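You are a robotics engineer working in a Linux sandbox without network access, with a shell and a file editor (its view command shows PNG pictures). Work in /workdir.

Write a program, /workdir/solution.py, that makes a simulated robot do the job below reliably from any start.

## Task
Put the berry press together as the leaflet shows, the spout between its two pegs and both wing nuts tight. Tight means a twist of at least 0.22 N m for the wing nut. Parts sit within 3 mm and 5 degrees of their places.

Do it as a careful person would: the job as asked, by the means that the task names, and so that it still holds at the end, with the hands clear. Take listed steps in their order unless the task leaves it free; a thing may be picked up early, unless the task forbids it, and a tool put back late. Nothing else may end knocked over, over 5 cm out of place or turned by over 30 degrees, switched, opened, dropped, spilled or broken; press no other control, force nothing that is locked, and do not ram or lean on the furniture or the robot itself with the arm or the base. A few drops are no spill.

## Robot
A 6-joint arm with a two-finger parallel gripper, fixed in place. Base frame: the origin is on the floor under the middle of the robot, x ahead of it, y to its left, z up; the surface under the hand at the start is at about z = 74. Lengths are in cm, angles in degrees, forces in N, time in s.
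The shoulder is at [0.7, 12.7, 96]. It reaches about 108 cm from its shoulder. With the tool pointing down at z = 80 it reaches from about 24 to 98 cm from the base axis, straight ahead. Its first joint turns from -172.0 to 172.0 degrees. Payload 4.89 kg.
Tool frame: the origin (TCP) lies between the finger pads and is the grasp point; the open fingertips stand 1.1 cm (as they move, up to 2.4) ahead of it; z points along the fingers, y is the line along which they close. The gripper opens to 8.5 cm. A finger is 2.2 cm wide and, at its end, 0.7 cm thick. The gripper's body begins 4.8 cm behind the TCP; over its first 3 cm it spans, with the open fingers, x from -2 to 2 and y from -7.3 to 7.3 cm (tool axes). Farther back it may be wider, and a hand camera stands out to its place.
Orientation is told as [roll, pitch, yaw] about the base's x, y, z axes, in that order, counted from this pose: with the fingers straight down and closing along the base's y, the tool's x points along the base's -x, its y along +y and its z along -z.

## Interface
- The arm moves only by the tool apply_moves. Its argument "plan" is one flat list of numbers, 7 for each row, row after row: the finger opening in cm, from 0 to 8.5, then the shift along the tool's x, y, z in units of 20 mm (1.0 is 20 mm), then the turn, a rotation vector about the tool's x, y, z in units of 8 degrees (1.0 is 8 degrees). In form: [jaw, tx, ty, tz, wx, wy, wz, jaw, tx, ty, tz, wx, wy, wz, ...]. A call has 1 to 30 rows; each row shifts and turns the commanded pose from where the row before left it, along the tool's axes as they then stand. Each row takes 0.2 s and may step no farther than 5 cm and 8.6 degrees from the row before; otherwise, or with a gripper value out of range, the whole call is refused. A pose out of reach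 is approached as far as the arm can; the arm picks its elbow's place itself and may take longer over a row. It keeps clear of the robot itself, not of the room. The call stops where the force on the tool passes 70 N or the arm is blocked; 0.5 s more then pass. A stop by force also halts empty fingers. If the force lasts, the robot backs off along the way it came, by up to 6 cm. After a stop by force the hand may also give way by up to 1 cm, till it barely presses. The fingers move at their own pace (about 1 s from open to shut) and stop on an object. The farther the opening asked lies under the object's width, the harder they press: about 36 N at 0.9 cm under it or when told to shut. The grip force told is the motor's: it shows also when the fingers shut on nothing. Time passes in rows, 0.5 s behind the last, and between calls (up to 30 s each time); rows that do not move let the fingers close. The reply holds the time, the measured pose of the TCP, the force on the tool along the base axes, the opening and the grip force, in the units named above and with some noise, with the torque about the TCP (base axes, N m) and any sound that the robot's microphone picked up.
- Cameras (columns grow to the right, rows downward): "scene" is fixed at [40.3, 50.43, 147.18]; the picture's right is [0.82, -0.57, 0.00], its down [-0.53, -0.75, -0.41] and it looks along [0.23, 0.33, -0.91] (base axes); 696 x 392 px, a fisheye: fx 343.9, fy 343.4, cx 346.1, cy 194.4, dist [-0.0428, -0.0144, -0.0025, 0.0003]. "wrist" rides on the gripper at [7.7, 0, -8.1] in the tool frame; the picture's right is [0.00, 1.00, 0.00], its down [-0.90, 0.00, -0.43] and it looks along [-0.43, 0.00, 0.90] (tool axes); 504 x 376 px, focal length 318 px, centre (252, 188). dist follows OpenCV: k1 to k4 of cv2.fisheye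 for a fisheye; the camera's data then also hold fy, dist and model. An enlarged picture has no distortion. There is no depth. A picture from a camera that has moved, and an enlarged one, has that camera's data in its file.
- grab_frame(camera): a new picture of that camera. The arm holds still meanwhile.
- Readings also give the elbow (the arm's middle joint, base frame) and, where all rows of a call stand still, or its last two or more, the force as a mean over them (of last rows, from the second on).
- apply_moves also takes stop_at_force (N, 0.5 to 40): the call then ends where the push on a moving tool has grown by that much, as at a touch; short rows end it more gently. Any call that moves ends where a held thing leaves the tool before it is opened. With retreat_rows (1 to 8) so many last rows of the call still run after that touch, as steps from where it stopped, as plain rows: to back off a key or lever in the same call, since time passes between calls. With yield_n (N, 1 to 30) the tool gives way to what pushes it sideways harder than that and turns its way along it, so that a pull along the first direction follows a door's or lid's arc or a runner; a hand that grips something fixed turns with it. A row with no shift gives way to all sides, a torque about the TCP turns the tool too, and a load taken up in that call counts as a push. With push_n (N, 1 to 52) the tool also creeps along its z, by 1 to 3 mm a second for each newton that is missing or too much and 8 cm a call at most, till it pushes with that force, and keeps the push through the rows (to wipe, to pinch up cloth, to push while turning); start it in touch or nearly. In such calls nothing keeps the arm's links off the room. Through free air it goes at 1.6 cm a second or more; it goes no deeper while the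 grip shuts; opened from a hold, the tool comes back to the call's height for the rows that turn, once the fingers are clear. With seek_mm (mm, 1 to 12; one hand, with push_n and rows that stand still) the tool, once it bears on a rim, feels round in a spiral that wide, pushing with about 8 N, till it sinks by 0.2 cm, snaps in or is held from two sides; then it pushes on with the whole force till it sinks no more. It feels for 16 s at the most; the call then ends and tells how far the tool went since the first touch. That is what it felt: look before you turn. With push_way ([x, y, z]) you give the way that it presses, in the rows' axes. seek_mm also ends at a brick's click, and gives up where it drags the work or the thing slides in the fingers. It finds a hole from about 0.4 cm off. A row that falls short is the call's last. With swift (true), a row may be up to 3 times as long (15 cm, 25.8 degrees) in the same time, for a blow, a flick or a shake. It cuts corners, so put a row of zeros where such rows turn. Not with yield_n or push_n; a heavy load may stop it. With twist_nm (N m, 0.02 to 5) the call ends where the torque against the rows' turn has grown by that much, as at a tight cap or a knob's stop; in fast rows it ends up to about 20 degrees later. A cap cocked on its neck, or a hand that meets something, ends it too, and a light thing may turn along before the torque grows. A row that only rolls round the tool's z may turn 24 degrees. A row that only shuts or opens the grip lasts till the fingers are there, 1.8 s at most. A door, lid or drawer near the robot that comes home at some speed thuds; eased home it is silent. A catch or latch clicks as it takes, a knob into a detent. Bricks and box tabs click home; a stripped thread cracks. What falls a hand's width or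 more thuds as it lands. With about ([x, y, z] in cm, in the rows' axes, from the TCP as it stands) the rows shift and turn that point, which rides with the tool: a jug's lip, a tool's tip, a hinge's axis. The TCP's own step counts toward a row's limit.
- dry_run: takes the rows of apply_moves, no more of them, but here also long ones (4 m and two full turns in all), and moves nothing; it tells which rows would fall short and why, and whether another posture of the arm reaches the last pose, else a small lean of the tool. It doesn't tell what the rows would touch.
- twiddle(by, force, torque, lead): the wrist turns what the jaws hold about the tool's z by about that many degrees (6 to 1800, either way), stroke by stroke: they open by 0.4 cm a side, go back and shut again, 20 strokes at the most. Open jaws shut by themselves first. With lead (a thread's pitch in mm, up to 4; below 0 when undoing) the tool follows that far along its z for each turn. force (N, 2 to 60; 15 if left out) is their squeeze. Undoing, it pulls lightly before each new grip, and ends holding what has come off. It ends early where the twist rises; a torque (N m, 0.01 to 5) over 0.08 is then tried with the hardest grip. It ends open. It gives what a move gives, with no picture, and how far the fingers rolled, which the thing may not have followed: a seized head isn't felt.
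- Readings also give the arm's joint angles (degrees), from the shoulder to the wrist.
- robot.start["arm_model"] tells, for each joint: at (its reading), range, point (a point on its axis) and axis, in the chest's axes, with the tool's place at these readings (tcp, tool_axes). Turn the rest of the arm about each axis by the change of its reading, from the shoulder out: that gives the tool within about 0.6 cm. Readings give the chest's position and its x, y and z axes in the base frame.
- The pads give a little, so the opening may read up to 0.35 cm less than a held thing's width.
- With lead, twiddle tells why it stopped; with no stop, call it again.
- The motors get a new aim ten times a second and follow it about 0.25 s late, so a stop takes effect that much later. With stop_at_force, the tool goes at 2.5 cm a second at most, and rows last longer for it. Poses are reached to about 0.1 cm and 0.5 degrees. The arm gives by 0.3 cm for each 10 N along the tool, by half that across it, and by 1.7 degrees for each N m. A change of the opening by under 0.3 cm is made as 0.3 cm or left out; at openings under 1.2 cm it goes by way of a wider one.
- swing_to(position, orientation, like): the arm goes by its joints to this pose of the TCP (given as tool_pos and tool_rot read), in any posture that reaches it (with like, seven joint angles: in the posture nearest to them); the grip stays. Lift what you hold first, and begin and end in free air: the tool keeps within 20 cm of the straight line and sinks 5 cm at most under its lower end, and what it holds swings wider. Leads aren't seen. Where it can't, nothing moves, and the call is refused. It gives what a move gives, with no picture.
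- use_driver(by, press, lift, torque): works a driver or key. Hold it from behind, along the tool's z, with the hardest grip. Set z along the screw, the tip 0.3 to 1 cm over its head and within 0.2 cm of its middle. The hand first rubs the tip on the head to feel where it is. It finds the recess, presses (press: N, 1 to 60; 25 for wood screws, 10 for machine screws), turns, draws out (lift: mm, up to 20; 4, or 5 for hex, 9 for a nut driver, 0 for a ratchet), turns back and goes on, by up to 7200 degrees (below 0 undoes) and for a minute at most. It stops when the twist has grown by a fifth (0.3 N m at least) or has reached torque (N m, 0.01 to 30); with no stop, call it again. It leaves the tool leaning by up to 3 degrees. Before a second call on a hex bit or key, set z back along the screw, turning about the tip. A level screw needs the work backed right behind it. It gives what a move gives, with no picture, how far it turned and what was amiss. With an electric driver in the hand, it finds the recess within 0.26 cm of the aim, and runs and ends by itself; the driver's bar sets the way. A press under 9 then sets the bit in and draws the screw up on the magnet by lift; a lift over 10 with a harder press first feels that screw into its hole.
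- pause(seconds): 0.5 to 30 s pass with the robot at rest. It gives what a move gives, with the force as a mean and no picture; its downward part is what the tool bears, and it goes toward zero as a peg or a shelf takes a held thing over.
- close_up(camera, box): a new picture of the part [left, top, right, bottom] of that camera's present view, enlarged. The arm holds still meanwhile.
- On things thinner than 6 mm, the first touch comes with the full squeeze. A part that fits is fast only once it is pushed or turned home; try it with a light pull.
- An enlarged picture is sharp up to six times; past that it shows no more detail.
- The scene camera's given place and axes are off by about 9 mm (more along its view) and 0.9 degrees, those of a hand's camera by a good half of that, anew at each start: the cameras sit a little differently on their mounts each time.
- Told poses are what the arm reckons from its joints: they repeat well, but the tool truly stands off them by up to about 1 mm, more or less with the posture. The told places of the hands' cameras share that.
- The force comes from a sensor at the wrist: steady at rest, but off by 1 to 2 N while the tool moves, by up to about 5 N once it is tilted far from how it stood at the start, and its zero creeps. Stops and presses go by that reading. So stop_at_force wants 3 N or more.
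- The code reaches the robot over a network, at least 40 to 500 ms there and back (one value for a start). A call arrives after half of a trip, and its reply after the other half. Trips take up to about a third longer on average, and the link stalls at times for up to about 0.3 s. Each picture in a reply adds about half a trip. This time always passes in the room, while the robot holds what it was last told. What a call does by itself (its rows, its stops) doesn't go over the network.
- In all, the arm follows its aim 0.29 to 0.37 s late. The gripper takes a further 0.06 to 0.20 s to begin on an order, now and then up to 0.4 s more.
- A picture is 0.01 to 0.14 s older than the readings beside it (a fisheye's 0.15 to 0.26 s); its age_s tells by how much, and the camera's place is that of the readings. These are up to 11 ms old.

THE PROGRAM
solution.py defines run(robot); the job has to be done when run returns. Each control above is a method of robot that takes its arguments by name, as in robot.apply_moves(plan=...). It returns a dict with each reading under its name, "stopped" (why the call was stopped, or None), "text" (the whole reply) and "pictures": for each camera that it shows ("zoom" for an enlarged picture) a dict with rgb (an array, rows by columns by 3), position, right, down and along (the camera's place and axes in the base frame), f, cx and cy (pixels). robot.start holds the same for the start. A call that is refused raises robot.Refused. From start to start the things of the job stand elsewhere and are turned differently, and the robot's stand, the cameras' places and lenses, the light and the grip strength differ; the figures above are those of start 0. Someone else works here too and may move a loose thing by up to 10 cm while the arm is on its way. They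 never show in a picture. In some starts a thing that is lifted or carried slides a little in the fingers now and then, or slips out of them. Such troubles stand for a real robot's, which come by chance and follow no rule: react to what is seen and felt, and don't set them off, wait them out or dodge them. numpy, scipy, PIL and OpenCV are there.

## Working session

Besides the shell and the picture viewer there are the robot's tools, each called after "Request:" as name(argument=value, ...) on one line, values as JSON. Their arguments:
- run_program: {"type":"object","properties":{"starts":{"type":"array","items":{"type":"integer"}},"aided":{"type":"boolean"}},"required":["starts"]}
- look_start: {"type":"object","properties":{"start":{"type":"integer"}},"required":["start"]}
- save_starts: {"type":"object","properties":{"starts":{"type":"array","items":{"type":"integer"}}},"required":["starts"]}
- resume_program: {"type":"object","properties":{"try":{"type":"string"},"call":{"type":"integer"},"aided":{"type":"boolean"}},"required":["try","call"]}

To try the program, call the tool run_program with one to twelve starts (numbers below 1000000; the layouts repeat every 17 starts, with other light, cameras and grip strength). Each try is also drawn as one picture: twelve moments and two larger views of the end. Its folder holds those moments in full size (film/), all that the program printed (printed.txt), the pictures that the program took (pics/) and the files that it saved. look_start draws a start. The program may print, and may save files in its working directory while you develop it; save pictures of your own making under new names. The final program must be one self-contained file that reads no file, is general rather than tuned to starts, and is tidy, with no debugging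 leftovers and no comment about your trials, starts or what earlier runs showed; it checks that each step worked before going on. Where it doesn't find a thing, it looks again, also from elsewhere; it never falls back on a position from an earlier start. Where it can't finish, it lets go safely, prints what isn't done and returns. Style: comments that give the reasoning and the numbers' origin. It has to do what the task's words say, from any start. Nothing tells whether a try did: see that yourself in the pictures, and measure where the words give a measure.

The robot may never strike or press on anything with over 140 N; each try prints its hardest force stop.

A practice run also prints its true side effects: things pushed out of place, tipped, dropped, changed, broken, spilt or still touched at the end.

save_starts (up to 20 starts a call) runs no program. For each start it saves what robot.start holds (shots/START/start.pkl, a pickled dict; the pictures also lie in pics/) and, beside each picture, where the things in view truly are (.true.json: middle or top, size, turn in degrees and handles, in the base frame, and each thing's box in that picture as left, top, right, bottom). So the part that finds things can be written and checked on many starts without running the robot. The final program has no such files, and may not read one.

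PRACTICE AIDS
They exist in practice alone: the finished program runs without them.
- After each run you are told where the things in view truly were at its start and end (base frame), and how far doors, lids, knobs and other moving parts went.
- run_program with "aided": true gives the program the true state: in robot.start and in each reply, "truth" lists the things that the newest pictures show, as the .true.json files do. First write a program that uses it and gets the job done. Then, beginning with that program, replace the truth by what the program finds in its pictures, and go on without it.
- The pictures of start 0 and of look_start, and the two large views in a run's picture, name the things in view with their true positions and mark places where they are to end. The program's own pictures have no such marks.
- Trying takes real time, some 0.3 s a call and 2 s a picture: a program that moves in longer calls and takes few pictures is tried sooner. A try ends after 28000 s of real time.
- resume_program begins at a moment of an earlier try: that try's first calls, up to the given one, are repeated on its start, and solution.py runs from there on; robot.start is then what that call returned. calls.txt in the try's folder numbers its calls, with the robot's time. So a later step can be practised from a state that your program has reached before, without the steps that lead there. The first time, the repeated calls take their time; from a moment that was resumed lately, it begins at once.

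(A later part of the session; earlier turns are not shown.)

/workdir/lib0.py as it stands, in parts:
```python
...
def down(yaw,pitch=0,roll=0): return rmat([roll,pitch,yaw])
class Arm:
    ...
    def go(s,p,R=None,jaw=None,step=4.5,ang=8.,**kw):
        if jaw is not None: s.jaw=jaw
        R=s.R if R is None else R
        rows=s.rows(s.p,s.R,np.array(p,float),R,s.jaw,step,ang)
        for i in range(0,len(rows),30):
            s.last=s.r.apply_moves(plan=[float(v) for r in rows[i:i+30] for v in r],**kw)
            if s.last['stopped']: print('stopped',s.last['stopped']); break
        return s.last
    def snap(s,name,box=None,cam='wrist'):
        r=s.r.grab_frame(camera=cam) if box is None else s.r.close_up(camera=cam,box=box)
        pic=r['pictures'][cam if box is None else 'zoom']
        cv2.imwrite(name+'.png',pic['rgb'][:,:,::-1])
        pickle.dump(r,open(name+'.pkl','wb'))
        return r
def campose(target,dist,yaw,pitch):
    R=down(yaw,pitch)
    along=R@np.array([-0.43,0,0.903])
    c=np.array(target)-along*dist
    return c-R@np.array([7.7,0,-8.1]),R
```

Request:
run_program(starts=[0], aided=true)

```text
start 0: the program ran to its end; ended at 7 s after 10 calls; force stops 0; side effects: none; picture: runs/002_start0/film.png
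truly, at the start (base frame, cm): juice pan middle [73.4, 20.1, 75.4], turned -43.0 degrees; press stave middle [22.8, 50.7, 80.3], turned 36.0 degrees; press stave middle [25.8, 46.7, 80.3], turned 36.0 degrees; press stave middle [28.8, 42.7, 80.3], turned 36.0 degrees; press stave middle [31.8, 38.6, 80.3], turned 36.0 degrees; press stave middle [28.3, 54.7, 80.3], turned 36.0 degrees; press stave middle [31.3, 50.7, 80.3], turned 36.0 degrees; press stave middle [34.2, 46.7, 80.3], turned 36.0 degrees; press stave middle [37.2, 42.7, 80.3], turned 36.0 degrees; basket hoop middle [52.4, 67.5, 75.1], turned -126.0 degrees; press ram middle [42.1, 84.0, 80.0], turned 45.0 degrees; press beam middle [92.5, 17.3, 75.1], turned 43.0 degrees; wing nut middle [64.5, -2.7, 75.2], turned 135.0 degrees; wing nut middle [90.7, 5.1, 75.2], turned 18.0 degrees; berry press base middle [58.7, 39.6, 84.8], turned -45.0 degrees; stave holder middle [30.0, 46.7, 75.4], turned -54.0 degrees
truly, at the end (base frame, cm): juice pan middle [73.4, 20.1, 75.4], turned -43.0 degrees; press stave middle [22.8, 50.7, 80.3], turned 36.0 degrees; press stave middle [25.8, 46.7, 80.3], turned 36.0 degrees; press stave middle [28.8, 42.7, 80.3], turned 36.0 degrees; press stave middle [31.8, 38.6, 80.3], turned 36.0 degrees; press stave middle [28.3, 54.7, 80.3], turned 36.0 degrees; press stave middle [31.3, 50.7, 80.3], turned 36.0 degrees; press stave middle [34.2, 46.7, 80.3], turned 36.0 degrees; press stave middle [37.2, 42.7, 80.3], turned 36.0 degrees; basket hoop middle [52.4, 67.5, 75.1], turned -126.0 degrees; press ram middle [42.1, 84.0, 80.0], turned 45.0 degrees; press beam middle [92.5, 17.3, 75.1], turned 43.0 degrees; wing nut middle [64.5, -2.7, 75.2], turned 135.0 degrees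; leaflet middle [84.8, 52.8, 87.3], turned -40.0 degrees; berry press base middle [58.7, 39.6, 84.8], turned -45.0 degrees
1.0], 'yaw': 36.0, 'tilt': 0, 'foot_top_z': [74.8, 85.8]}, {'name': 'press stave', 'centre': [31.3, 50.7, 80.3], 'size': [3.8, 1.0, 11.0], 'yaw': 36.0, 'tilt': 0, 'foot_top_z': [74.8, 85.8]}, {'name': 'press stave', 'centre': [34.2, 46.7, 80.3], 'size': [3.8, 1.0, 11.0], 'yaw': 36.0, 'tilt': 0, 'foot_top_z': [74.8, 85.8]}, {'name': 'press stave', 'centre': [37.2, 42.7, 80.3], 'size': [3.8, 1.0, 11.0], 'yaw': 36.0, 'tilt': 0, 'foot_top_z': [74.8, 85.8]}, {'name': 'basket hoop', 'centre': [52.4, 67.5, 75.1], 'size': [13.3, 13.3, 2.3], 'yaw': -126.0, 'tilt': 0, 'foot_top_z': [74.0, 76.3]}, {'name': 'press ram', 'centre': [42.1, 84.0, 80.0], 'size': [9.9, 9.9, 12.0], 'yaw': 45.0, 'tilt': 0, 'foot_top_z': [74.0, 86.0]}, {'name': 'press beam', 'centre': [92.5, 17.3, 75.1], 'size': [24.8, 3.6, 2.2], 'yaw': 43.0, 'tilt': 0, 'foot_top_z': [74.0, 76.2]}, {'name': 'wing nut', 'centre': [64.5, -2.7, 75.2], 'size': [5.0, 2.2, 2.4], 'yaw': 135.0, 'tilt': 0, 'foot_top_z': [74.0, 76.4]}, {'name': 'wing nut', 'centre': [90.7, 5.1, 75.2], 'size': [5.0, 2.2, 2.4], 'yaw': 18.0, 'tilt': 0, 'foot_top_z': [74.0, 76.4]}, {'name': 'berry press base', 'centre': [58.7, 39.6, 84.8], 'size': [25.0, 19.0, 21.6], 'yaw': -45.0, 'tilt': 0, 'foot_top_z': [74.0, 95.6]}, {'name': 'stave holder', 'centre': [30.0, 46.7, 75.4], 'size': [19.0, 12.0, 2.8], 'yaw': -54.0, 'tilt': 0, 'foot_top_z': [74.0, 76.8]}]
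time_s: 1.6
tool_pos: [41.97, 30.04, 114.97]
tool_rot: [0.0, -0.1, 0.0]
ft_force: [0.8, -0.4, -0.4]
ft_torque: [0.05, 0.12, 0.0]
finger_gap: 8.53
grasp_force: 0.0
joint angles: [23.2, -5.8, 0.0, 94.5, 88.8, 90.0, 23.2]
elbow: [1.81, -1.09, 138.29]
joints allow a turn about the tool's z of: [150.0, -190.0]
chest position: [0.0, 0.02, 96.02]
chest axes: [[1.0, 0.0, 0.0], [0.0, 1.0, 0.0], [0.0, 0.0, 1.0]]
dict_keys(['stopped', 'text', 'time_s', 'tool_pos', 'tool_rot', 'ft_force', 'ft_torque', 'finger_gap', 'grasp_force', 'joint angles', 'elbow', "joints allow a turn about the tool's z of", 'chest position', 'chest axes', 'truth', 'pictures'])
[ 67.90290118  40.90290118 112.48394342]
time_s: 4.0
tool_pos: [67.95, 40.88, 112.43]
tool_rot: [0.1, -19.7, 44.9]
ft_force: [0.6, 0.5, -0.4]
ft_torque: [-0.07, -0.01, 0.03]
finger_gap: 8.53
grasp_force: 0.1
joint angles: [20.3, 22.5, 0.0, 72.1, 112.6, 81.9, -23.3]
elbow: [21.01, 6.3, 135.29]
joints allow a turn about the tool's z of: [190.0, -150.0]
chest position: [0.01, 0.02, 96.02]
chest axes: [[1.0, 0.0, -0.0001], [0.0, 1.0, 0.0], [0.0001, 0.0, 1.0]]
```

```bash
cd /workdir; ls -R runs/002_start0; cat runs/002_start0/calls.txt
```

```text
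runs/002_start0:
calls.txt
film
film.png
leaf0.pkl
leaf0.png
leaf_scene.pkl
leaf_scene.png
leafz0.pkl
leafz0.png
leafz1.pkl
leafz1.png
leafz2.pkl
leafz2.png
leafz3.pkl
leafz3.png
leafz4.pkl
leafz4.png
leafz5.pkl
leafz5.png
pics
printed.txt
solution.py

runs/002_start0/film:
00_0s.png
01_0s.png
02_0s.png
03_5s.png
04_5s.png
05_5s.png
06_5s.png
07_5s.png
08_5s.png
09_7s.png
10_7s.png
11_7s.png

runs/002_start0/pics:
000_scene.json
000_scene.png
000_wrist.json
000_wrist.png
001_zoom.json
001_zoom.png
004_wrist.json
004_wrist.png
005_zoom.json
005_zoom.png
006_zoom.json
006_zoom.png
008_zoom.json
008_zoom.png
009_zoom.json
009_zoom.png
010_zoom.json
010_zoom.png
011_zoom.json
011_zoom.png
1 0.1 s close_up
2 1.6 s apply_moves
3 4.0 s apply_moves
4 4.3 s grab_frame
5 4.7 s close_up
6 5.1 s close_up
7 5.4 s close_up
8 5.8 s close_up
9 6.3 s close_up
10 6.7 s close_up
```

View /workdir/runs/002_start0/film.png

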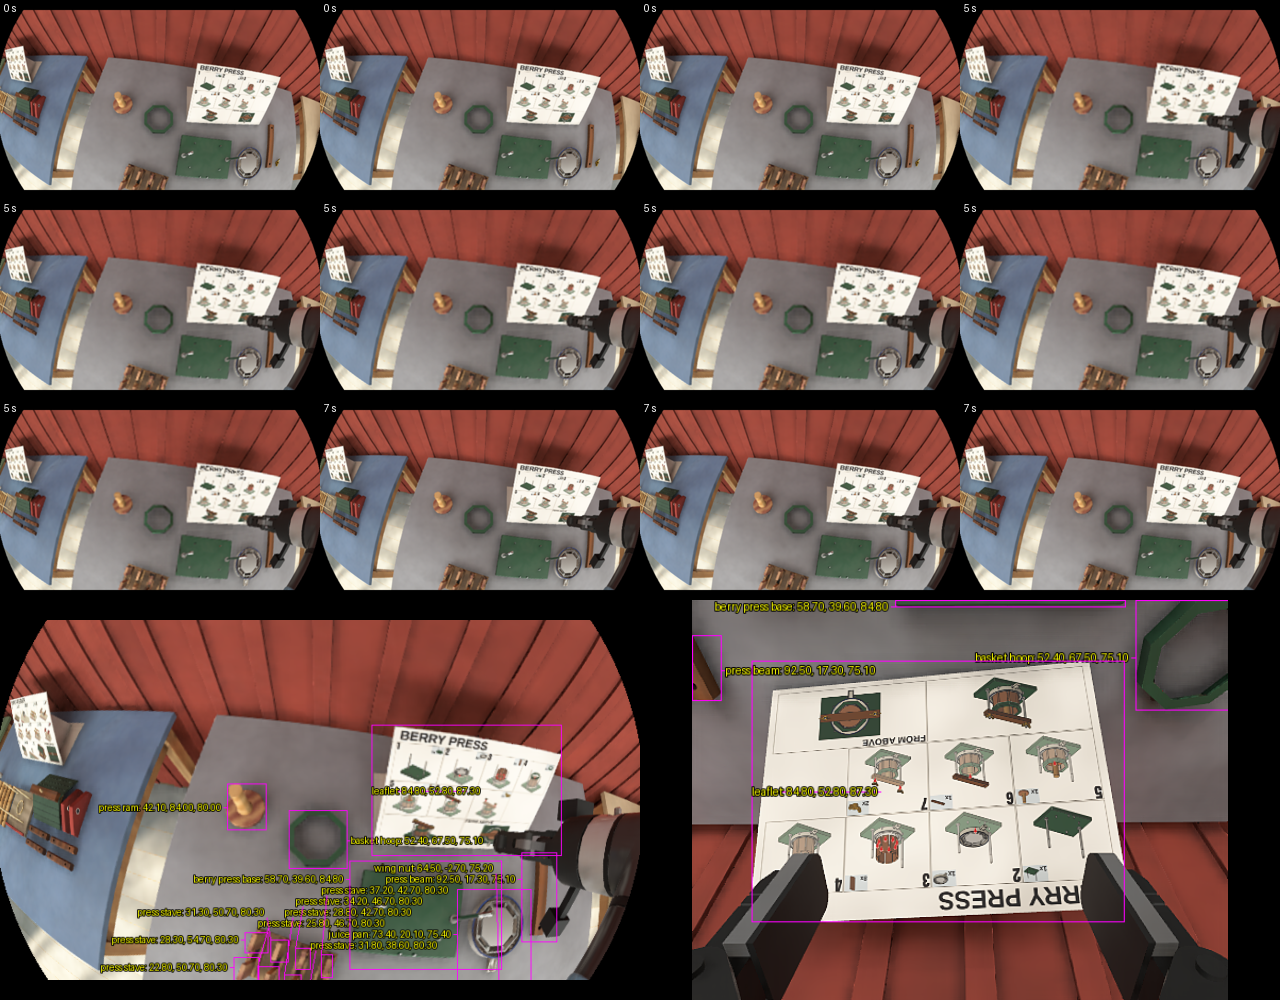

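```bash
cd /workdir/runs/002_start0; python3 -c "
import cv2,numpy as np
I=[cv2.imread(f'leafz{i}.png')[::-1,::-1] for i in range(6)]
print([i.shape for i in I])
cv2.imwrite('../../tmp/leaf.png',np.vstack([np.hstack([I[3],I[2]]),np.hstack([I[1],I[0]])]))
"; cat pics/005_zoom.json
```

```text
[(376, 504, 3), (376, 504, 3), (376, 504, 3), (376, 504, 3), (376, 504, 3), (376, 504, 3)]
{"position": [60.73, 33.85, 117.41], "right": [-0.7055, 0.7088, 0.0013], "down": [0.4981, 0.4946, 0.7122], "along": [0.5041, 0.5031, -0.702], "f": 796.1, "cx": 482.6, "cy": 471.3, "age_s": 0.03}
```

View /workdir/tmp/leaf.png

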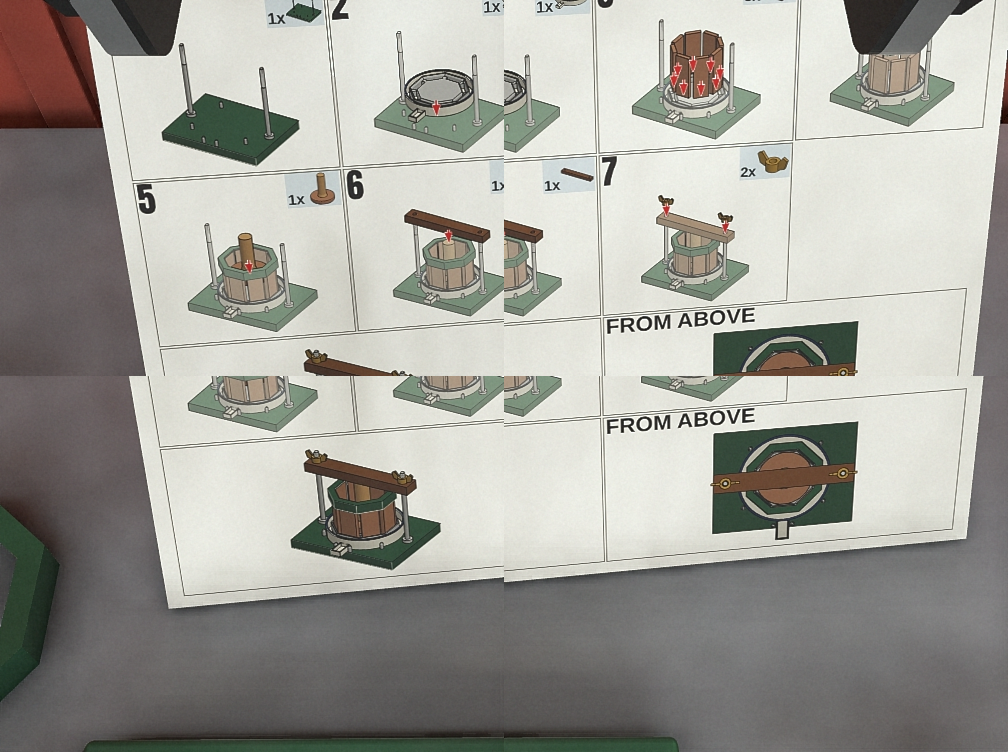

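View /workdir/runs/002_start0/leaf_scene.png

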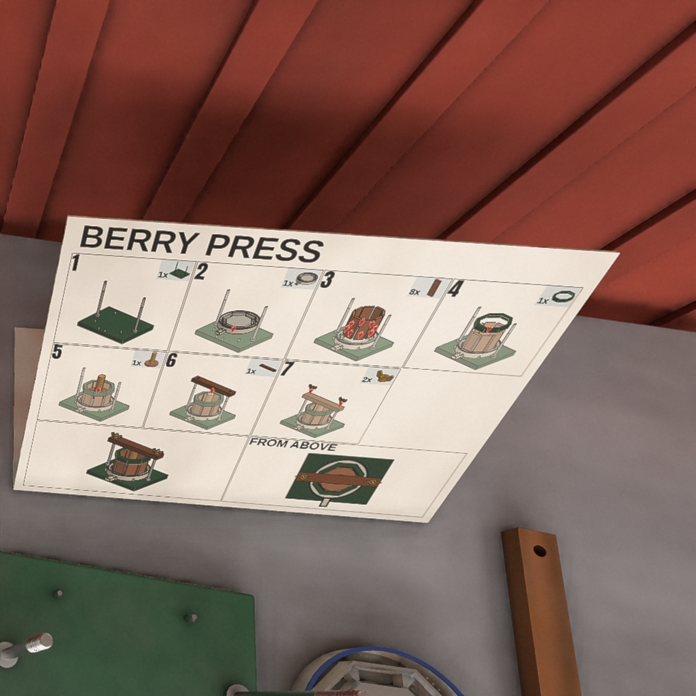

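```bash
cd /workdir; cat lib0.py > solution.py; cat >> solution.py <<'E'
def proj(pic,P):
    d=np.array(P,float)-pic['position']
    z=d@pic['along']
    return np.array([pic['cx']+pic['f']*(d@pic['right'])/z,pic['cy']+pic['f']*(d@pic['down'])/z])
def look(a,name,t,dist,yaw,pitch,rad):
    p,R=campose(t,dist,yaw,pitch)
    z=max(a.p[2],p[2],105)
    a.go([*a.p[:2],z]); a.go([*p[:2],z],R); a.go(p,R)
    r=a.snap(name); pic=r['pictures']['wrist']
    u=proj(pic,t); w=rad*318/dist
    a.snap(name+'z',[int(max(0,u[0]-w)),int(max(0,u[1]-w*.75)),int(min(504,u[0]+w)),int(min(376,u[1]+w*.75))])
    print(name,a.p,a.last['tool_rot'])
def run(robot):
    a=Arm(robot)
    r=a.go([42,30,115])
    p,R=campose([82,55,88],42,45,-20)
    r=a.go(p,R)
    for i,c in enumerate([(355,225),(280,235),(200,240),(120,242),(362,165),(280,175),(200,175),(315,105),(160,115)]):
        a.snap(f'leafz{i}',[c[0]-44,c[1]-33,c[0]+44,c[1]+33])
    look(a,'pan_top',[73.4,20.1,75.4],30,45,25.5,13)
    look(a,'pan_obl',[73.4,20.1,75.4],30,0,-15,11)
    look(a,'base_top',[58.7,39.6,76],42,45,25.5,16)
    look(a,'base_obl',[58.7,39.6,84],45,45,-25,20)
    look(a,'rod_obl',[58.7+7.6,39.6-7.6,93],25,45,-35,5)
    look(a,'hoop_top',[52.4,67.5,75.1],28,45,25.5,10)
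    look(a,'hoop_obl',[52.4,67.5,75.1],28,45,-10,9)
    look(a,'ram_obl',[42.1,84,80],30,60,-25,10)
    look(a,'holder_top',[30,46.7,80],32,36,25.5,14)
    look(a,'holder_obl',[30,46.7,80],32,36,-15,14)
    look(a,'nut_top',[64.5,-2.7,75.2],22,0,25.5,4)
    look(a,'nut_obl',[64.5,-2.7,75.2],22,45,-25,4)
    look(a,'beam',[92.5,17.3,75.1],30,-45,0,14)
E
```

```text
(no output)
```

Request:
run_program(starts=[0])

```text
start 0: the program crashed; ended at 71 s after 66 calls; force stops 0; side effects: none; picture: runs/003_start0/film.png
truly, at the start (base frame, cm): juice pan middle [73.4, 20.1, 75.4], turned -43.0 degrees; press stave middle [22.8, 50.7, 80.3], turned 36.0 degrees; press stave middle [25.8, 46.7, 80.3], turned 36.0 degrees; press stave middle [28.8, 42.7, 80.3], turned 36.0 degrees; press stave middle [31.8, 38.6, 80.3], turned 36.0 degrees; press stave middle [28.3, 54.7, 80.3], turned 36.0 degrees; press stave middle [31.3, 50.7, 80.3], turned 36.0 degrees; press stave middle [34.2, 46.7, 80.3], turned 36.0 degrees; press stave middle [37.2, 42.7, 80.3], turned 36.0 degrees; basket hoop middle [52.4, 67.5, 75.1], turned -126.0 degrees; press ram middle [42.1, 84.0, 80.0], turned 45.0 degrees; press beam middle [92.5, 17.3, 75.1], turned 43.0 degrees; wing nut middle [64.5, -2.7, 75.2], turned 135.0 degrees; wing nut middle [90.7, 5.1, 75.2], turned 18.0 degrees; berry press base middle [58.7, 39.6, 84.8], turned -45.0 degrees; stave holder middle [30.0, 46.7, 75.4], turned -54.0 degrees
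truly, at the end (base frame, cm): juice pan middle [73.4, 20.1, 75.4], turned -43.0 degrees; press stave middle [22.8, 50.7, 80.3], turned 36.0 degrees; press stave middle [25.8, 46.7, 80.3], turned 36.0 degrees; press stave middle [28.8, 42.7, 80.3], turned 36.0 degrees; press stave middle [31.8, 38.6, 80.3], turned 36.0 degrees; press stave middle [28.3, 54.7, 80.3], turned 36.0 degrees; press stave middle [31.3, 50.7, 80.3], turned 36.0 degrees; press stave middle [34.2, 46.7, 80.3], turned 36.0 degrees; press stave middle [37.2, 42.7, 80.3], turned 36.0 degrees; basket hoop middle [52.4, 67.5, 75.1], turned -126.0 degrees; press ram middle [42.1, 84.0, 80.0], turned 45.0 degrees; press beam middle [92.5, 17.3, 75.1], turned 43.0 degrees; wing nut middle [64.5, -2.7, 75.2], turned 135.0 degrees; wing nut middle [90.7, 5.1, 75.2], turned 18.0 degrees; stave holder middle [30.0, 46.7, 75.4], turned -54.0 degrees
pan_top [75.86 22.49 94.8 ] [-0.3, 25.6, 44.6]
pan_obl [63.38 20.08 92.38] [0.1, -15.0, 0.0]
base_top [ 61.26  42.06 107.39] [0.1, 25.8, 45.0]
base_obl [ 41.53  22.45 108.62] [-0.3, -24.7, 45.3]
rod_obl [ 58.67  24.43 103.14] [-0.2, -35.4, 45.5]
hoop_top [ 55.49  61.7  104.16] [0.3, 14.2, 45.0]
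hoop_obl [47.18 62.43 91.23] [0.1, -10.1, 44.9]
ram_obl [35.72 73.01 95.05] [0.1, -25.0, 60.0]
holder_top [ 32.82  48.68 101.37] [-0.1, 25.5, 35.9]
holder_obl [20.9  40.06 98.52] [-0.1, -15.0, 36.0]
Traceback (most recent call last):
  File "solution.py", line 71, in run
    look(a,'nut_top',[64.5,-2.7,75.2],22,0,25.5,4)
    ~~~~^^^^^^^^^^^^^^^^^^^^^^^^^^^^^^^^^^^^^^^^^^
  File "solution.py", line 52, in look
    a.snap(name+'z',[int(max(0,u[0]-w)),int(max(0,u[1]-w*.75)),int(min(504,u[0]+w)),int(min(376,u[1]+w*.75))])
    ~~~~~~^^^^^^^^^^^^^^^^^^^^^^^^^^^^^^^^^^^^^^^^^^^^^^^^^^^^^^^^^^^^^^^^^^^^^^^^^^^^^^^^^^^^^^^^^^^^^^^^^^^^
  File "solution.py", line 32, in snap
    r=s.r.grab_frame(camera=cam) if box is None else s.r.close_up(camera=cam,box=box)
                                                     ~~~~~~~~~~~~^^^^^^^^^^^^^^^^^^^^
Refused: -182 is not a number from 0 to 504
```

Request:
look_start(start=4)

```text
time_s: 0.0
tool_pos: [18.99, -52.28, 108.7]
tool_rot: [0.1, 0.0, -0.1]
ft_force: [0.0, 0.0, 0.0]
ft_torque: [0.0, 0.0, 0.0]
finger_gap: 8.53
grasp_force: 0.0
joint angles: [-90.5, 4.5, 0.0, 93.4, 97.9, 90.0, -90.4]
elbow: [6.69, -3.4, 138.41]
chest position: [0.01, 0.0, 96.0]
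chest axes: [[1.0, 0.0, 0.0], [0.0, 1.0, 0.0], [0.0, 0.0, 1.0]]
pictures: runs/004_start4/pics/000_scene.png, runs/004_start4/pics/000_wrist.png
```

```bash
cd /workdir/runs/003_start0; cat > ../../tmp/mont.py <<'E'
import sys,cv2,numpy as np
out=sys.argv[1]; nc=int(sys.argv[2]); fs=sys.argv[3:]
I=[]
for f in fs:
    fl=f.endswith('!'); f=f.rstrip('!')
    i=cv2.imread(f)
    if i is None: continue
    if fl: i=i[::-1,::-1].copy()
    cv2.putText(i,f.split('/')[-1][:-4],(4,14),0,.45,(0,255,255),1); I.append(i)
h=max(i.shape[0] for i in I); w=max(i.shape[1] for i in I)
I=[cv2.copyMakeBorder(i,0,h-i.shape[0],0,w-i.shape[1],0) for i in I]
while len(I)%nc: I.append(I[0]*0)
cv2.imwrite(out,np.vstack([np.hstack(I[k:k+nc]) for k in range(0,len(I),nc)]))
E
python3 ../../tmp/mont.py ../../tmp/m1.png 3 leafz{0..8}.png!; python3 ../../tmp/mont.py ../../tmp/m2.png 3 pan_topz.png pan_oblz.png base_topz.png base_oblz.png rod_oblz.png hoop_obl.png hoop_oblz.png ram_oblz.png holder_topz.png holder_oblz.png nut_top.png hoop_top.png; cat printed.txt | head -30; cat calls.txt | tail -8
```

```text
pan_top [75.86 22.49 94.8 ] [-0.3, 25.6, 44.6]
pan_obl [63.38 20.08 92.38] [0.1, -15.0, 0.0]
base_top [ 61.26  42.06 107.39] [0.1, 25.8, 45.0]
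base_obl [ 41.53  22.45 108.62] [-0.3, -24.7, 45.3]
rod_obl [ 58.67  24.43 103.14] [-0.2, -35.4, 45.5]
hoop_top [ 55.49  61.7  104.16] [0.3, 14.2, 45.0]
hoop_obl [47.18 62.43 91.23] [0.1, -10.1, 44.9]
ram_obl [35.72 73.01 95.05] [0.1, -25.0, 60.0]
holder_top [ 32.82  48.68 101.37] [-0.1, 25.5, 35.9]
holder_obl [20.9  40.06 98.52] [-0.1, -15.0, 36.0]
Traceback (most recent call last):
  File "solution.py", line 71, in run
    look(a,'nut_top',[64.5,-2.7,75.2],22,0,25.5,4)
    ~~~~^^^^^^^^^^^^^^^^^^^^^^^^^^^^^^^^^^^^^^^^^^
  File "solution.py", line 52, in look
    a.snap(name+'z',[int(max(0,u[0]-w)),int(max(0,u[1]-w*.75)),int(min(504,u[0]+w)),int(min(376,u[1]+w*.75))])
    ~~~~~~^^^^^^^^^^^^^^^^^^^^^^^^^^^^^^^^^^^^^^^^^^^^^^^^^^^^^^^^^^^^^^^^^^^^^^^^^^^^^^^^^^^^^^^^^^^^^^^^^^^^
  File "solution.py", line 32, in snap
    r=s.r.grab_frame(camera=cam) if box is None else s.r.close_up(camera=cam,box=box)
                                                     ~~~~~~~~~~~~^^^^^^^^^^^^^^^^^^^^
Refused: -182 is not a number from 0 to 504
58 63.9 s apply_moves
59 65.4 s apply_moves
60 65.6 s grab_frame
61 66.0 s close_up
62 67.5 s apply_moves
63 68.6 s apply_moves
64 69.9 s apply_moves
65 70.1 s grab_frame
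```

View /workdir/tmp/m1.png

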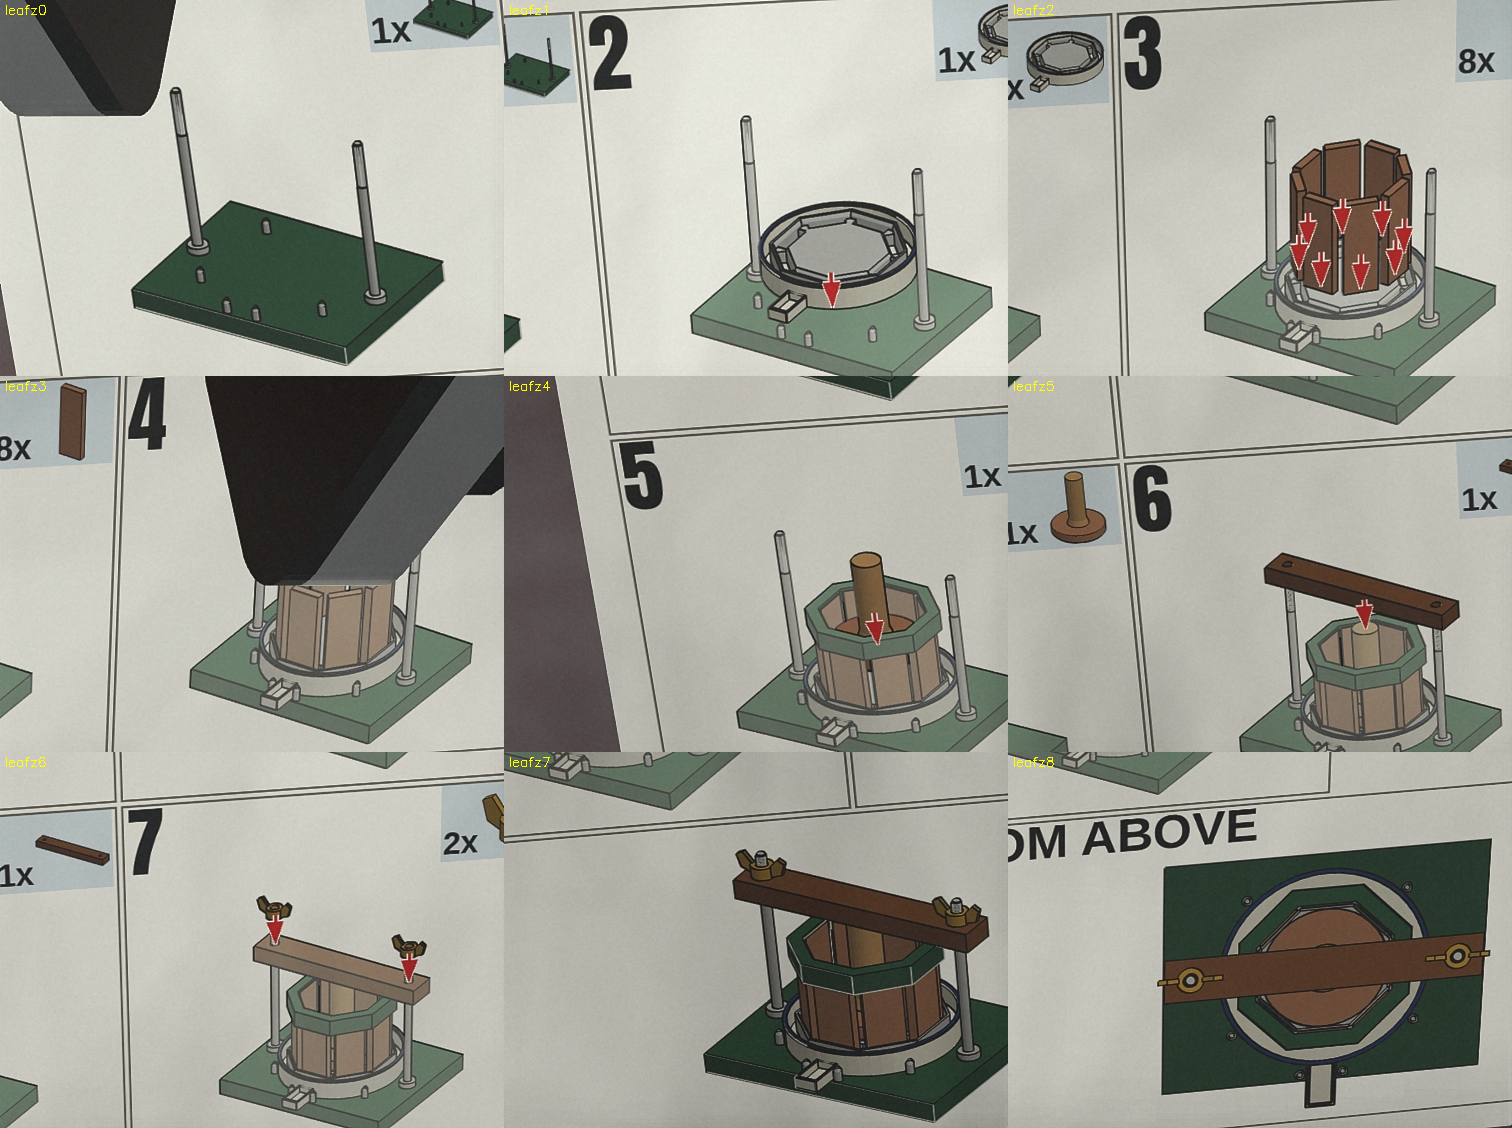

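View /workdir/tmp/m2.png

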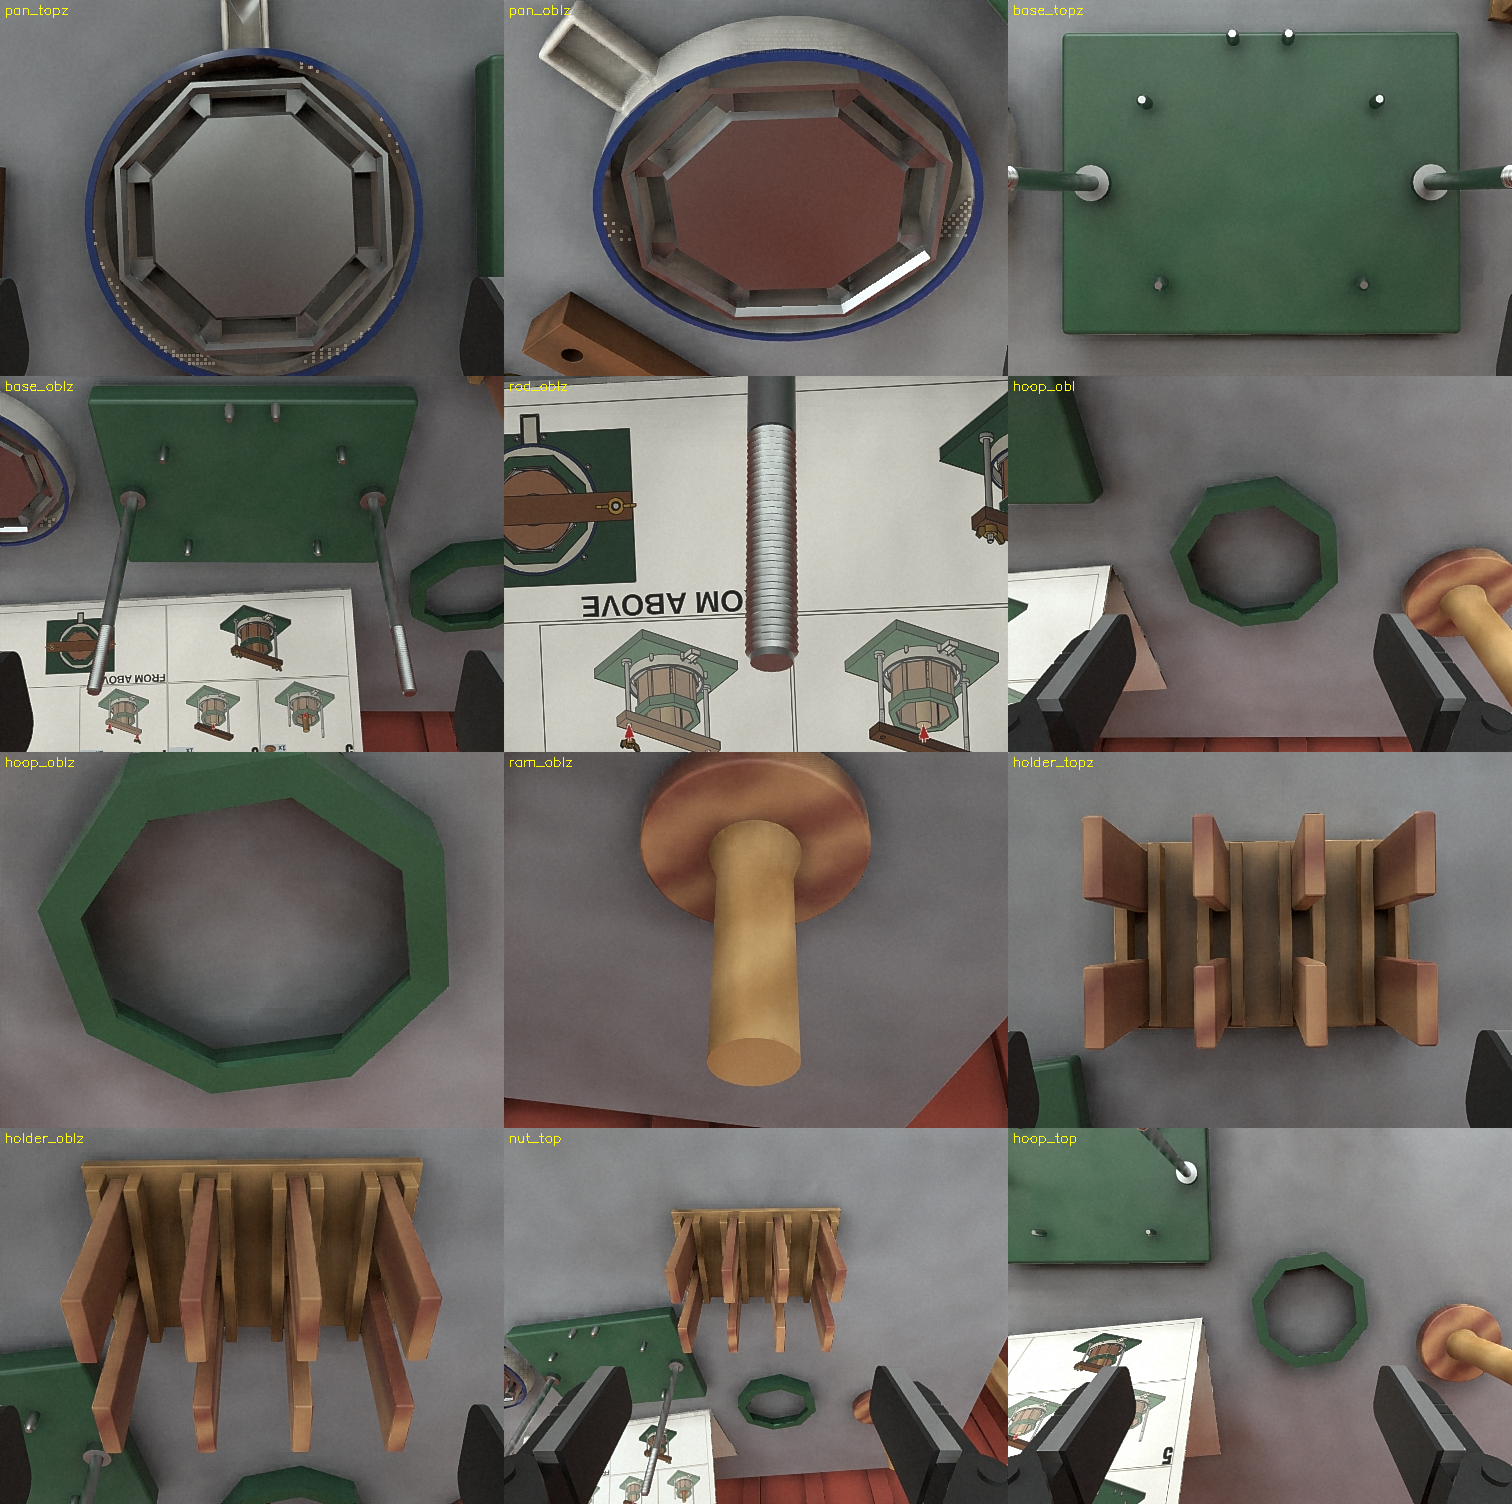

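```bash
cd /workdir; cat lib0.py > solution.py; cat >> solution.py <<'E'
import time
def brief(r): return (r['time_s'],r['tool_pos'],r['tool_rot'],r['ft_force'],r['finger_gap'],list(r['pictures']))
def run(robot):
    a=Arm(robot)
    r=a.go([42,30,115]);print(brief(r))
    for i in range(4):
        a.last=r=robot.apply_moves(plan=[8.5,0,0,0,0,0,0]);print('zero',brief(r))
    for i in range(6):
        a.last=r=robot.apply_moves(plan=[8.5,0.01,0,0,0,0,0]);print('0.2mm',brief(r))
    for i in range(4):
        a.last=r=robot.apply_moves(plan=[8.5,0,0,0,0,0.0125,0]);print('0.1deg',brief(r))
    for i in range(3):
        r=a.go([42,30,115],down(0));print('abs',brief(r))
    # gripper portraits
    for i,(R,j) in enumerate([(down(55,-70),1.0),(down(55,-70)@Rot.from_euler('z',90,degrees=True).as_matrix(),1.0),(down(55,-70)@Rot.from_euler('z',90,degrees=True).as_matrix(),8.5)]):
        r=a.go([58,64,112],R,jaw=j); r=robot.pause(seconds=1); print(brief(r))
        a.snap(f'grip{i}',[200,150,520,392],'scene')
        a.snap(f'gripf{i}',None,'scene')
    r=a.go([42,30,115],down(30))
    r=a.go([20.9,40,105],down(36,-15));print(r['text'])
    p,R=campose([64.5,-2.7,75.2],22,0,25.5)
    rows=a.rows(a.p,a.R,np.array([*p[:2],105]),R,8.5)
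    r=robot.dry_run(plan=[float(v) for x in rows for v in x]);print(r)
    r=a.go([*p[:2],105],R);print(r['text'])
    r=a.go([60,0,105],down(0));print(r['text'])
    for x in (90,96,100,104,108):
      for pit in (0,-15,-30):
        rows=a.rows(a.p,a.R,np.array([x,0,76]),down(0,pit),8.5)
        r=robot.dry_run(plan=[float(v) for x in rows for v in x]);print(x,pit,r['text'])
E
```

```text
(no output)
```

Request:
run_program(starts=[0], aided=true)

```text
start 0: the program ran to its end; ended at 53 s after 50 calls; force stops 0; side effects: none; picture: runs/005_start0/film.png
truly, at the start (base frame, cm): juice pan middle [73.4, 20.1, 75.4], turned -43.0 degrees; press stave middle [22.8, 50.7, 80.3], turned 36.0 degrees; press stave middle [25.8, 46.7, 80.3], turned 36.0 degrees; press stave middle [28.8, 42.7, 80.3], turned 36.0 degrees; press stave middle [31.8, 38.6, 80.3], turned 36.0 degrees; press stave middle [28.3, 54.7, 80.3], turned 36.0 degrees; press stave middle [31.3, 50.7, 80.3], turned 36.0 degrees; press stave middle [34.2, 46.7, 80.3], turned 36.0 degrees; press stave middle [37.2, 42.7, 80.3], turned 36.0 degrees; basket hoop middle [52.4, 67.5, 75.1], turned -126.0 degrees; press ram middle [42.1, 84.0, 80.0], turned 45.0 degrees; press beam middle [92.5, 17.3, 75.1], turned 43.0 degrees; wing nut middle [64.5, -2.7, 75.2], turned 135.0 degrees; wing nut middle [90.7, 5.1, 75.2], turned 18.0 degrees; berry press base middle [58.7, 39.6, 84.8], turned -45.0 degrees; stave holder middle [30.0, 46.7, 75.4], turned -54.0 degrees
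truly, at the end (base frame, cm): juice pan middle [73.4, 20.1, 75.4], turned -43.0 degrees; press stave middle [22.8, 50.7, 80.3], turned 36.0 degrees; press stave middle [25.8, 46.7, 80.3], turned 36.0 degrees; press stave middle [28.8, 42.7, 80.3], turned 36.0 degrees; press stave middle [31.8, 38.6, 80.3], turned 36.0 degrees; press stave middle [28.3, 54.7, 80.3], turned 36.0 degrees; press stave middle [31.3, 50.7, 80.3], turned 36.0 degrees; press stave middle [34.2, 46.7, 80.3], turned 36.0 degrees; press stave middle [37.2, 42.7, 80.3], turned 36.0 degrees; basket hoop middle [52.4, 67.5, 75.1], turned -126.0 degrees; press ram middle [42.1, 84.0, 80.0], turned 45.0 degrees; press beam middle [92.5, 17.3, 75.1], turned 43.0 degrees; wing nut middle [64.5, -2.7, 75.2], turned 135.0 degrees; wing nut middle [90.7, 5.1, 75.2], turned 18.0 degrees
yaw': 45.0, 'tilt': 0, 'foot_top_z': [74.0, 86.0]}, {'name': 'press beam', 'centre': [92.5, 17.3, 75.1], 'size': [24.8, 3.6, 2.2], 'yaw': 43.0, 'tilt': 0, 'foot_top_z': [74.0, 76.2]}, {'name': 'wing nut', 'centre': [64.5, -2.7, 75.2], 'size': [5.0, 2.2, 2.4], 'yaw': 135.0, 'tilt': 0, 'foot_top_z': [74.0, 76.4]}, {'name': 'wing nut', 'centre': [90.7, 5.1, 75.2], 'size': [5.0, 2.2, 2.4], 'yaw': 18.0, 'tilt': 0, 'foot_top_z': [74.0, 76.4]}, {'name': 'stave holder', 'centre': [30.0, 46.7, 75.4], 'size': [19.0, 12.0, 2.8], 'yaw': -54.0, 'tilt': 0, 'foot_top_z': [74.0, 76.8]}], 'pictures': {}}
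time_s: 46.7
tool_pos: [68.11, -2.64, 104.66]
tool_rot: [0.3, 25.8, 0.3]
ft_force: [0.1, -0.5, -1.4]
ft_torque: [0.03, 0.17, -0.01]
finger_gap: 8.48
grasp_force: 0.1
joint angles: [-12.7, 33.1, 0.0, 58.1, 66.0, 95.4, -11.7]
elbow: [28.79, -4.4, 131.62]
joints allow a turn about the tool's z of: [180.0, -160.0]
chest position: [0.0, 0.02, 96.02]
chest axes: [[1.0, -0.0001, 0.0], [0.0001, 1.0, 0.0], [0.0, 0.0, 1.0]]
time_s: 48.5
tool_pos: [60.02, 0.07, 104.93]
tool_rot: [-0.2, -0.1, 0.1]
ft_force: [0.2, 0.1, -0.2]
ft_torque: [0.0, 0.05, 0.0]
finger_gap: 8.48
grasp_force: 0.0
joint angles: [-14.2, 5.6, 0.0, 97.9, 103.7, 90.2, -14.3]
elbow: [10.2, -0.29, 138.31]
joints allow a turn about the tool's z of: [190.0, -160.0]
chest position: [-0.01, 0.02, 96.02]
chest axes: [[1.0, 0.0, 0.0], [0.0, 1.0, 0.0], [0.0, 0.0, 1.0]]
90 0 every row is in reach
90 -15 every row is in reach
90 -30 every row is in reach
96 0 every row is in reach
96 -15 every row is in reach
96 -30 every row is in reach
100 0 would fall short: row 11 (row 11: joint 3 at its end (1 is at the shoulder); short by 1.7 cm and 0.0 degrees; no clear posture reaches the last pose from here; it does with the tool turned by [21.0, -21.0, 0.0] degrees about the base axes)
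100 -15 every row is in reach
100 -30 every row is in reach
104 0 would fall short: row 11, 12 (row 11: joint 3 at its end (1 is at the shoulder); short by 2.3 cm and 0.0 degrees; no clear posture reaches the last pose from here)
104 -15 every row is in reach
104 -30 every row is in reach
108 0 would fall short: row 11, 12, 13 (row 11: joint 3 at its end (1 is at the shoulder); short by 2.9 cm and 0.0 degrees; no clear posture reaches the last pose from here)
108 -15 would fall short: row 13 (row 13: joint 3 at its end (1 is at the shoulder); short by 4.4 cm and 1.0 degrees; no clear posture reaches the last pose from here)
108 -30 every row is in reach
```

```bash
cd /workdir/runs/005_start0; cut -c1-400 printed.txt | head -60; python3 ../../tmp/mont.py ../../tmp/m1.png 3 grip{0..2}.png
```

```text
(1.2, [41.99, 30.03, 114.96], [0.0, -0.1, 0.0], [-0.4, -0.3, -0.3], 8.53, [])
zero (2.4, [41.99, 30.01, 114.97], [0.0, 0.0, 0.0], [0.0, -0.3, -0.6], 8.53, [])
zero (3.6, [41.99, 30.01, 114.97], [0.0, 0.0, 0.0], [0.2, -0.2, -0.4], 8.53, [])
zero (4.7, [41.99, 30.01, 114.97], [0.0, 0.0, 0.0], [-0.1, -0.5, -0.6], 8.53, [])
zero (5.9, [41.99, 30.01, 114.97], [0.0, 0.0, 0.0], [0.0, -0.4, -0.4], 8.53, [])
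0.2mm (7.1, [41.99, 30.01, 114.97], [0.0, 0.0, 0.0], [-0.2, -0.2, -0.3], 8.53, [])
0.2mm (8.3, [41.99, 30.01, 114.97], [0.0, 0.0, 0.0], [-0.1, -0.4, -0.4], 8.53, [])
0.2mm (9.4, [41.99, 30.01, 114.97], [0.0, 0.0, 0.0], [0.1, -0.2, -0.5], 8.53, [])
0.2mm (10.6, [41.99, 30.01, 114.97], [0.0, 0.0, 0.0], [0.0, -0.2, -0.4], 8.53, [])
0.2mm (11.7, [41.92, 29.98, 114.96], [0.0, 0.0, 0.0], [-0.1, 0.1, -0.5], 8.53, [])
0.2mm (12.9, [41.92, 29.98, 114.96], [0.0, 0.0, 0.0], [0.0, 0.1, -0.5], 8.53, [])
0.1deg (14.1, [41.92, 29.98, 114.96], [0.0, 0.0, 0.0], [-0.1, 0.1, -0.7], 8.53, [])
0.1deg (15.2, [41.92, 29.98, 114.96], [0.0, 0.0, 0.0], [0.0, 0.0, -0.5], 8.53, [])
0.1deg (16.3, [41.92, 29.98, 114.96], [0.0, 0.0, 0.0], [-0.3, 0.3, -0.5], 8.53, [])
0.1deg (17.6, [41.92, 29.98, 114.96], [0.0, 0.0, 0.0], [0.0, 0.0, -0.4], 8.53, [])
abs (18.8, [41.92, 29.98, 114.96], [0.0, 0.0, 0.0], [0.1, 0.2, -0.7], 8.53, [])
abs (20.0, [42.06, 30.02, 115.05], [0.0, 0.0, 0.0], [0.4, 0.0, -0.8], 8.53, [])
abs (21.1, [42.06, 30.03, 115.04], [0.0, 0.0, 0.0], [0.4, 0.1, -0.5], 8.53, [])
(26.2, [57.83, 63.99, 111.85], [0.5, -69.9, 54.4], [0.7, 1.5, -2.3], 1.04, [])
(32.2, [58.12, 64.01, 112.0], [70.1, 0.2, -34.7], [0.8, 1.7, -2.0], 1.04, [])
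(36.6, [58.01, 63.97, 111.99], [69.9, 0.2, -35.1], [0.5, 1.8, -1.7], 8.48, [])
time_s: 42.7
tool_pos: [24.87, 38.12, 106.84]
tool_rot: [-0.5, -12.3, 34.9]
ft_force: [0.8, -0.3, -0.3]
ft_torque: [0.06, 0.07, 0.03]
finger_gap: 8.48
grasp_force: 0.0
joint angles: [47.1, -16.9, 0.0, 119.1, 114.1, 93.0, 11.9]
elbow: [-2.89, -8.59, 136.66]
out of reach, approached as far as the arm can: row 5 (row 5: the arm would meet the robot's body; short by 0.5 cm and 0.0 degrees)
joints allow a turn about the tool's z of: [160.0, -180.0]
chest position: [0.0, 0.02, 96.02]
chest axes: [[1.0, 0.0, 0.0], [0.0, 1.0, 0.0], [0.0, 0.0, 1.0]]
{'stopped': None, 'text': 'every row is in reach', 'every row is in reach': '', 'truth': [{'name': 'juice pan', 'centre': [73.4, 20.1, 75.4], 'size': [16.6, 20.2, 2.8], 'yaw': -43.0, 'tilt': 0, 'foot_top_z': [74.0, 76.8]}, {'name': 'press stave', 'centre': [22.8, 50.7, 80.3], 'size': [3.8, 1.0, 11.0], 'yaw': 36.0, 'tilt': 0, 'foot_top_z': [74.8, 85.8]}, {'name': 'press stave', 'centre': [25.8, 46.
time_s: 46.7
tool_pos: [68.11, -2.64, 104.66]
tool_rot: [0.3, 25.8, 0.3]
ft_force: [0.1, -0.5, -1.4]
ft_torque: [0.03, 0.17, -0.01]
finger_gap: 8.48
grasp_force: 0.1
joint angles: [-12.7, 33.1, 0.0, 58.1, 66.0, 95.4, -11.7]
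elbow: [28.79, -4.4, 131.62]
joints allow a turn about the tool's z of: [180.0, -160.0]
chest position: [0.0, 0.02, 96.02]
chest axes: [[1.0, -0.0001, 0.0], [0.0001, 1.0, 0.0], [0.0, 0.0, 1.0]]
time_s: 48.5
tool_pos: [60.02, 0.07, 104.93]
tool_rot: [-0.2, -0.1, 0.1]
ft_force: [0.2, 0.1, -0.2]
ft_torque: [0.0, 0.05, 0.0]
finger_gap: 8.48
grasp_force: 0.0
joint angles: [-14.2, 5.6, 0.0, 97.9, 103.7, 90.2, -14.3]
elbow: [10.2, -0.29, 138.31]
joints allow a turn about the tool's z of: [190.0, -160.0]
chest position: [-0.01, 0.02, 96.02]
chest axes: [[1.0, 0.0, 0.0], [0.0, 1.0, 0.0], [0.0, 0.0, 1.0]]
90 0 every row is in reach
```

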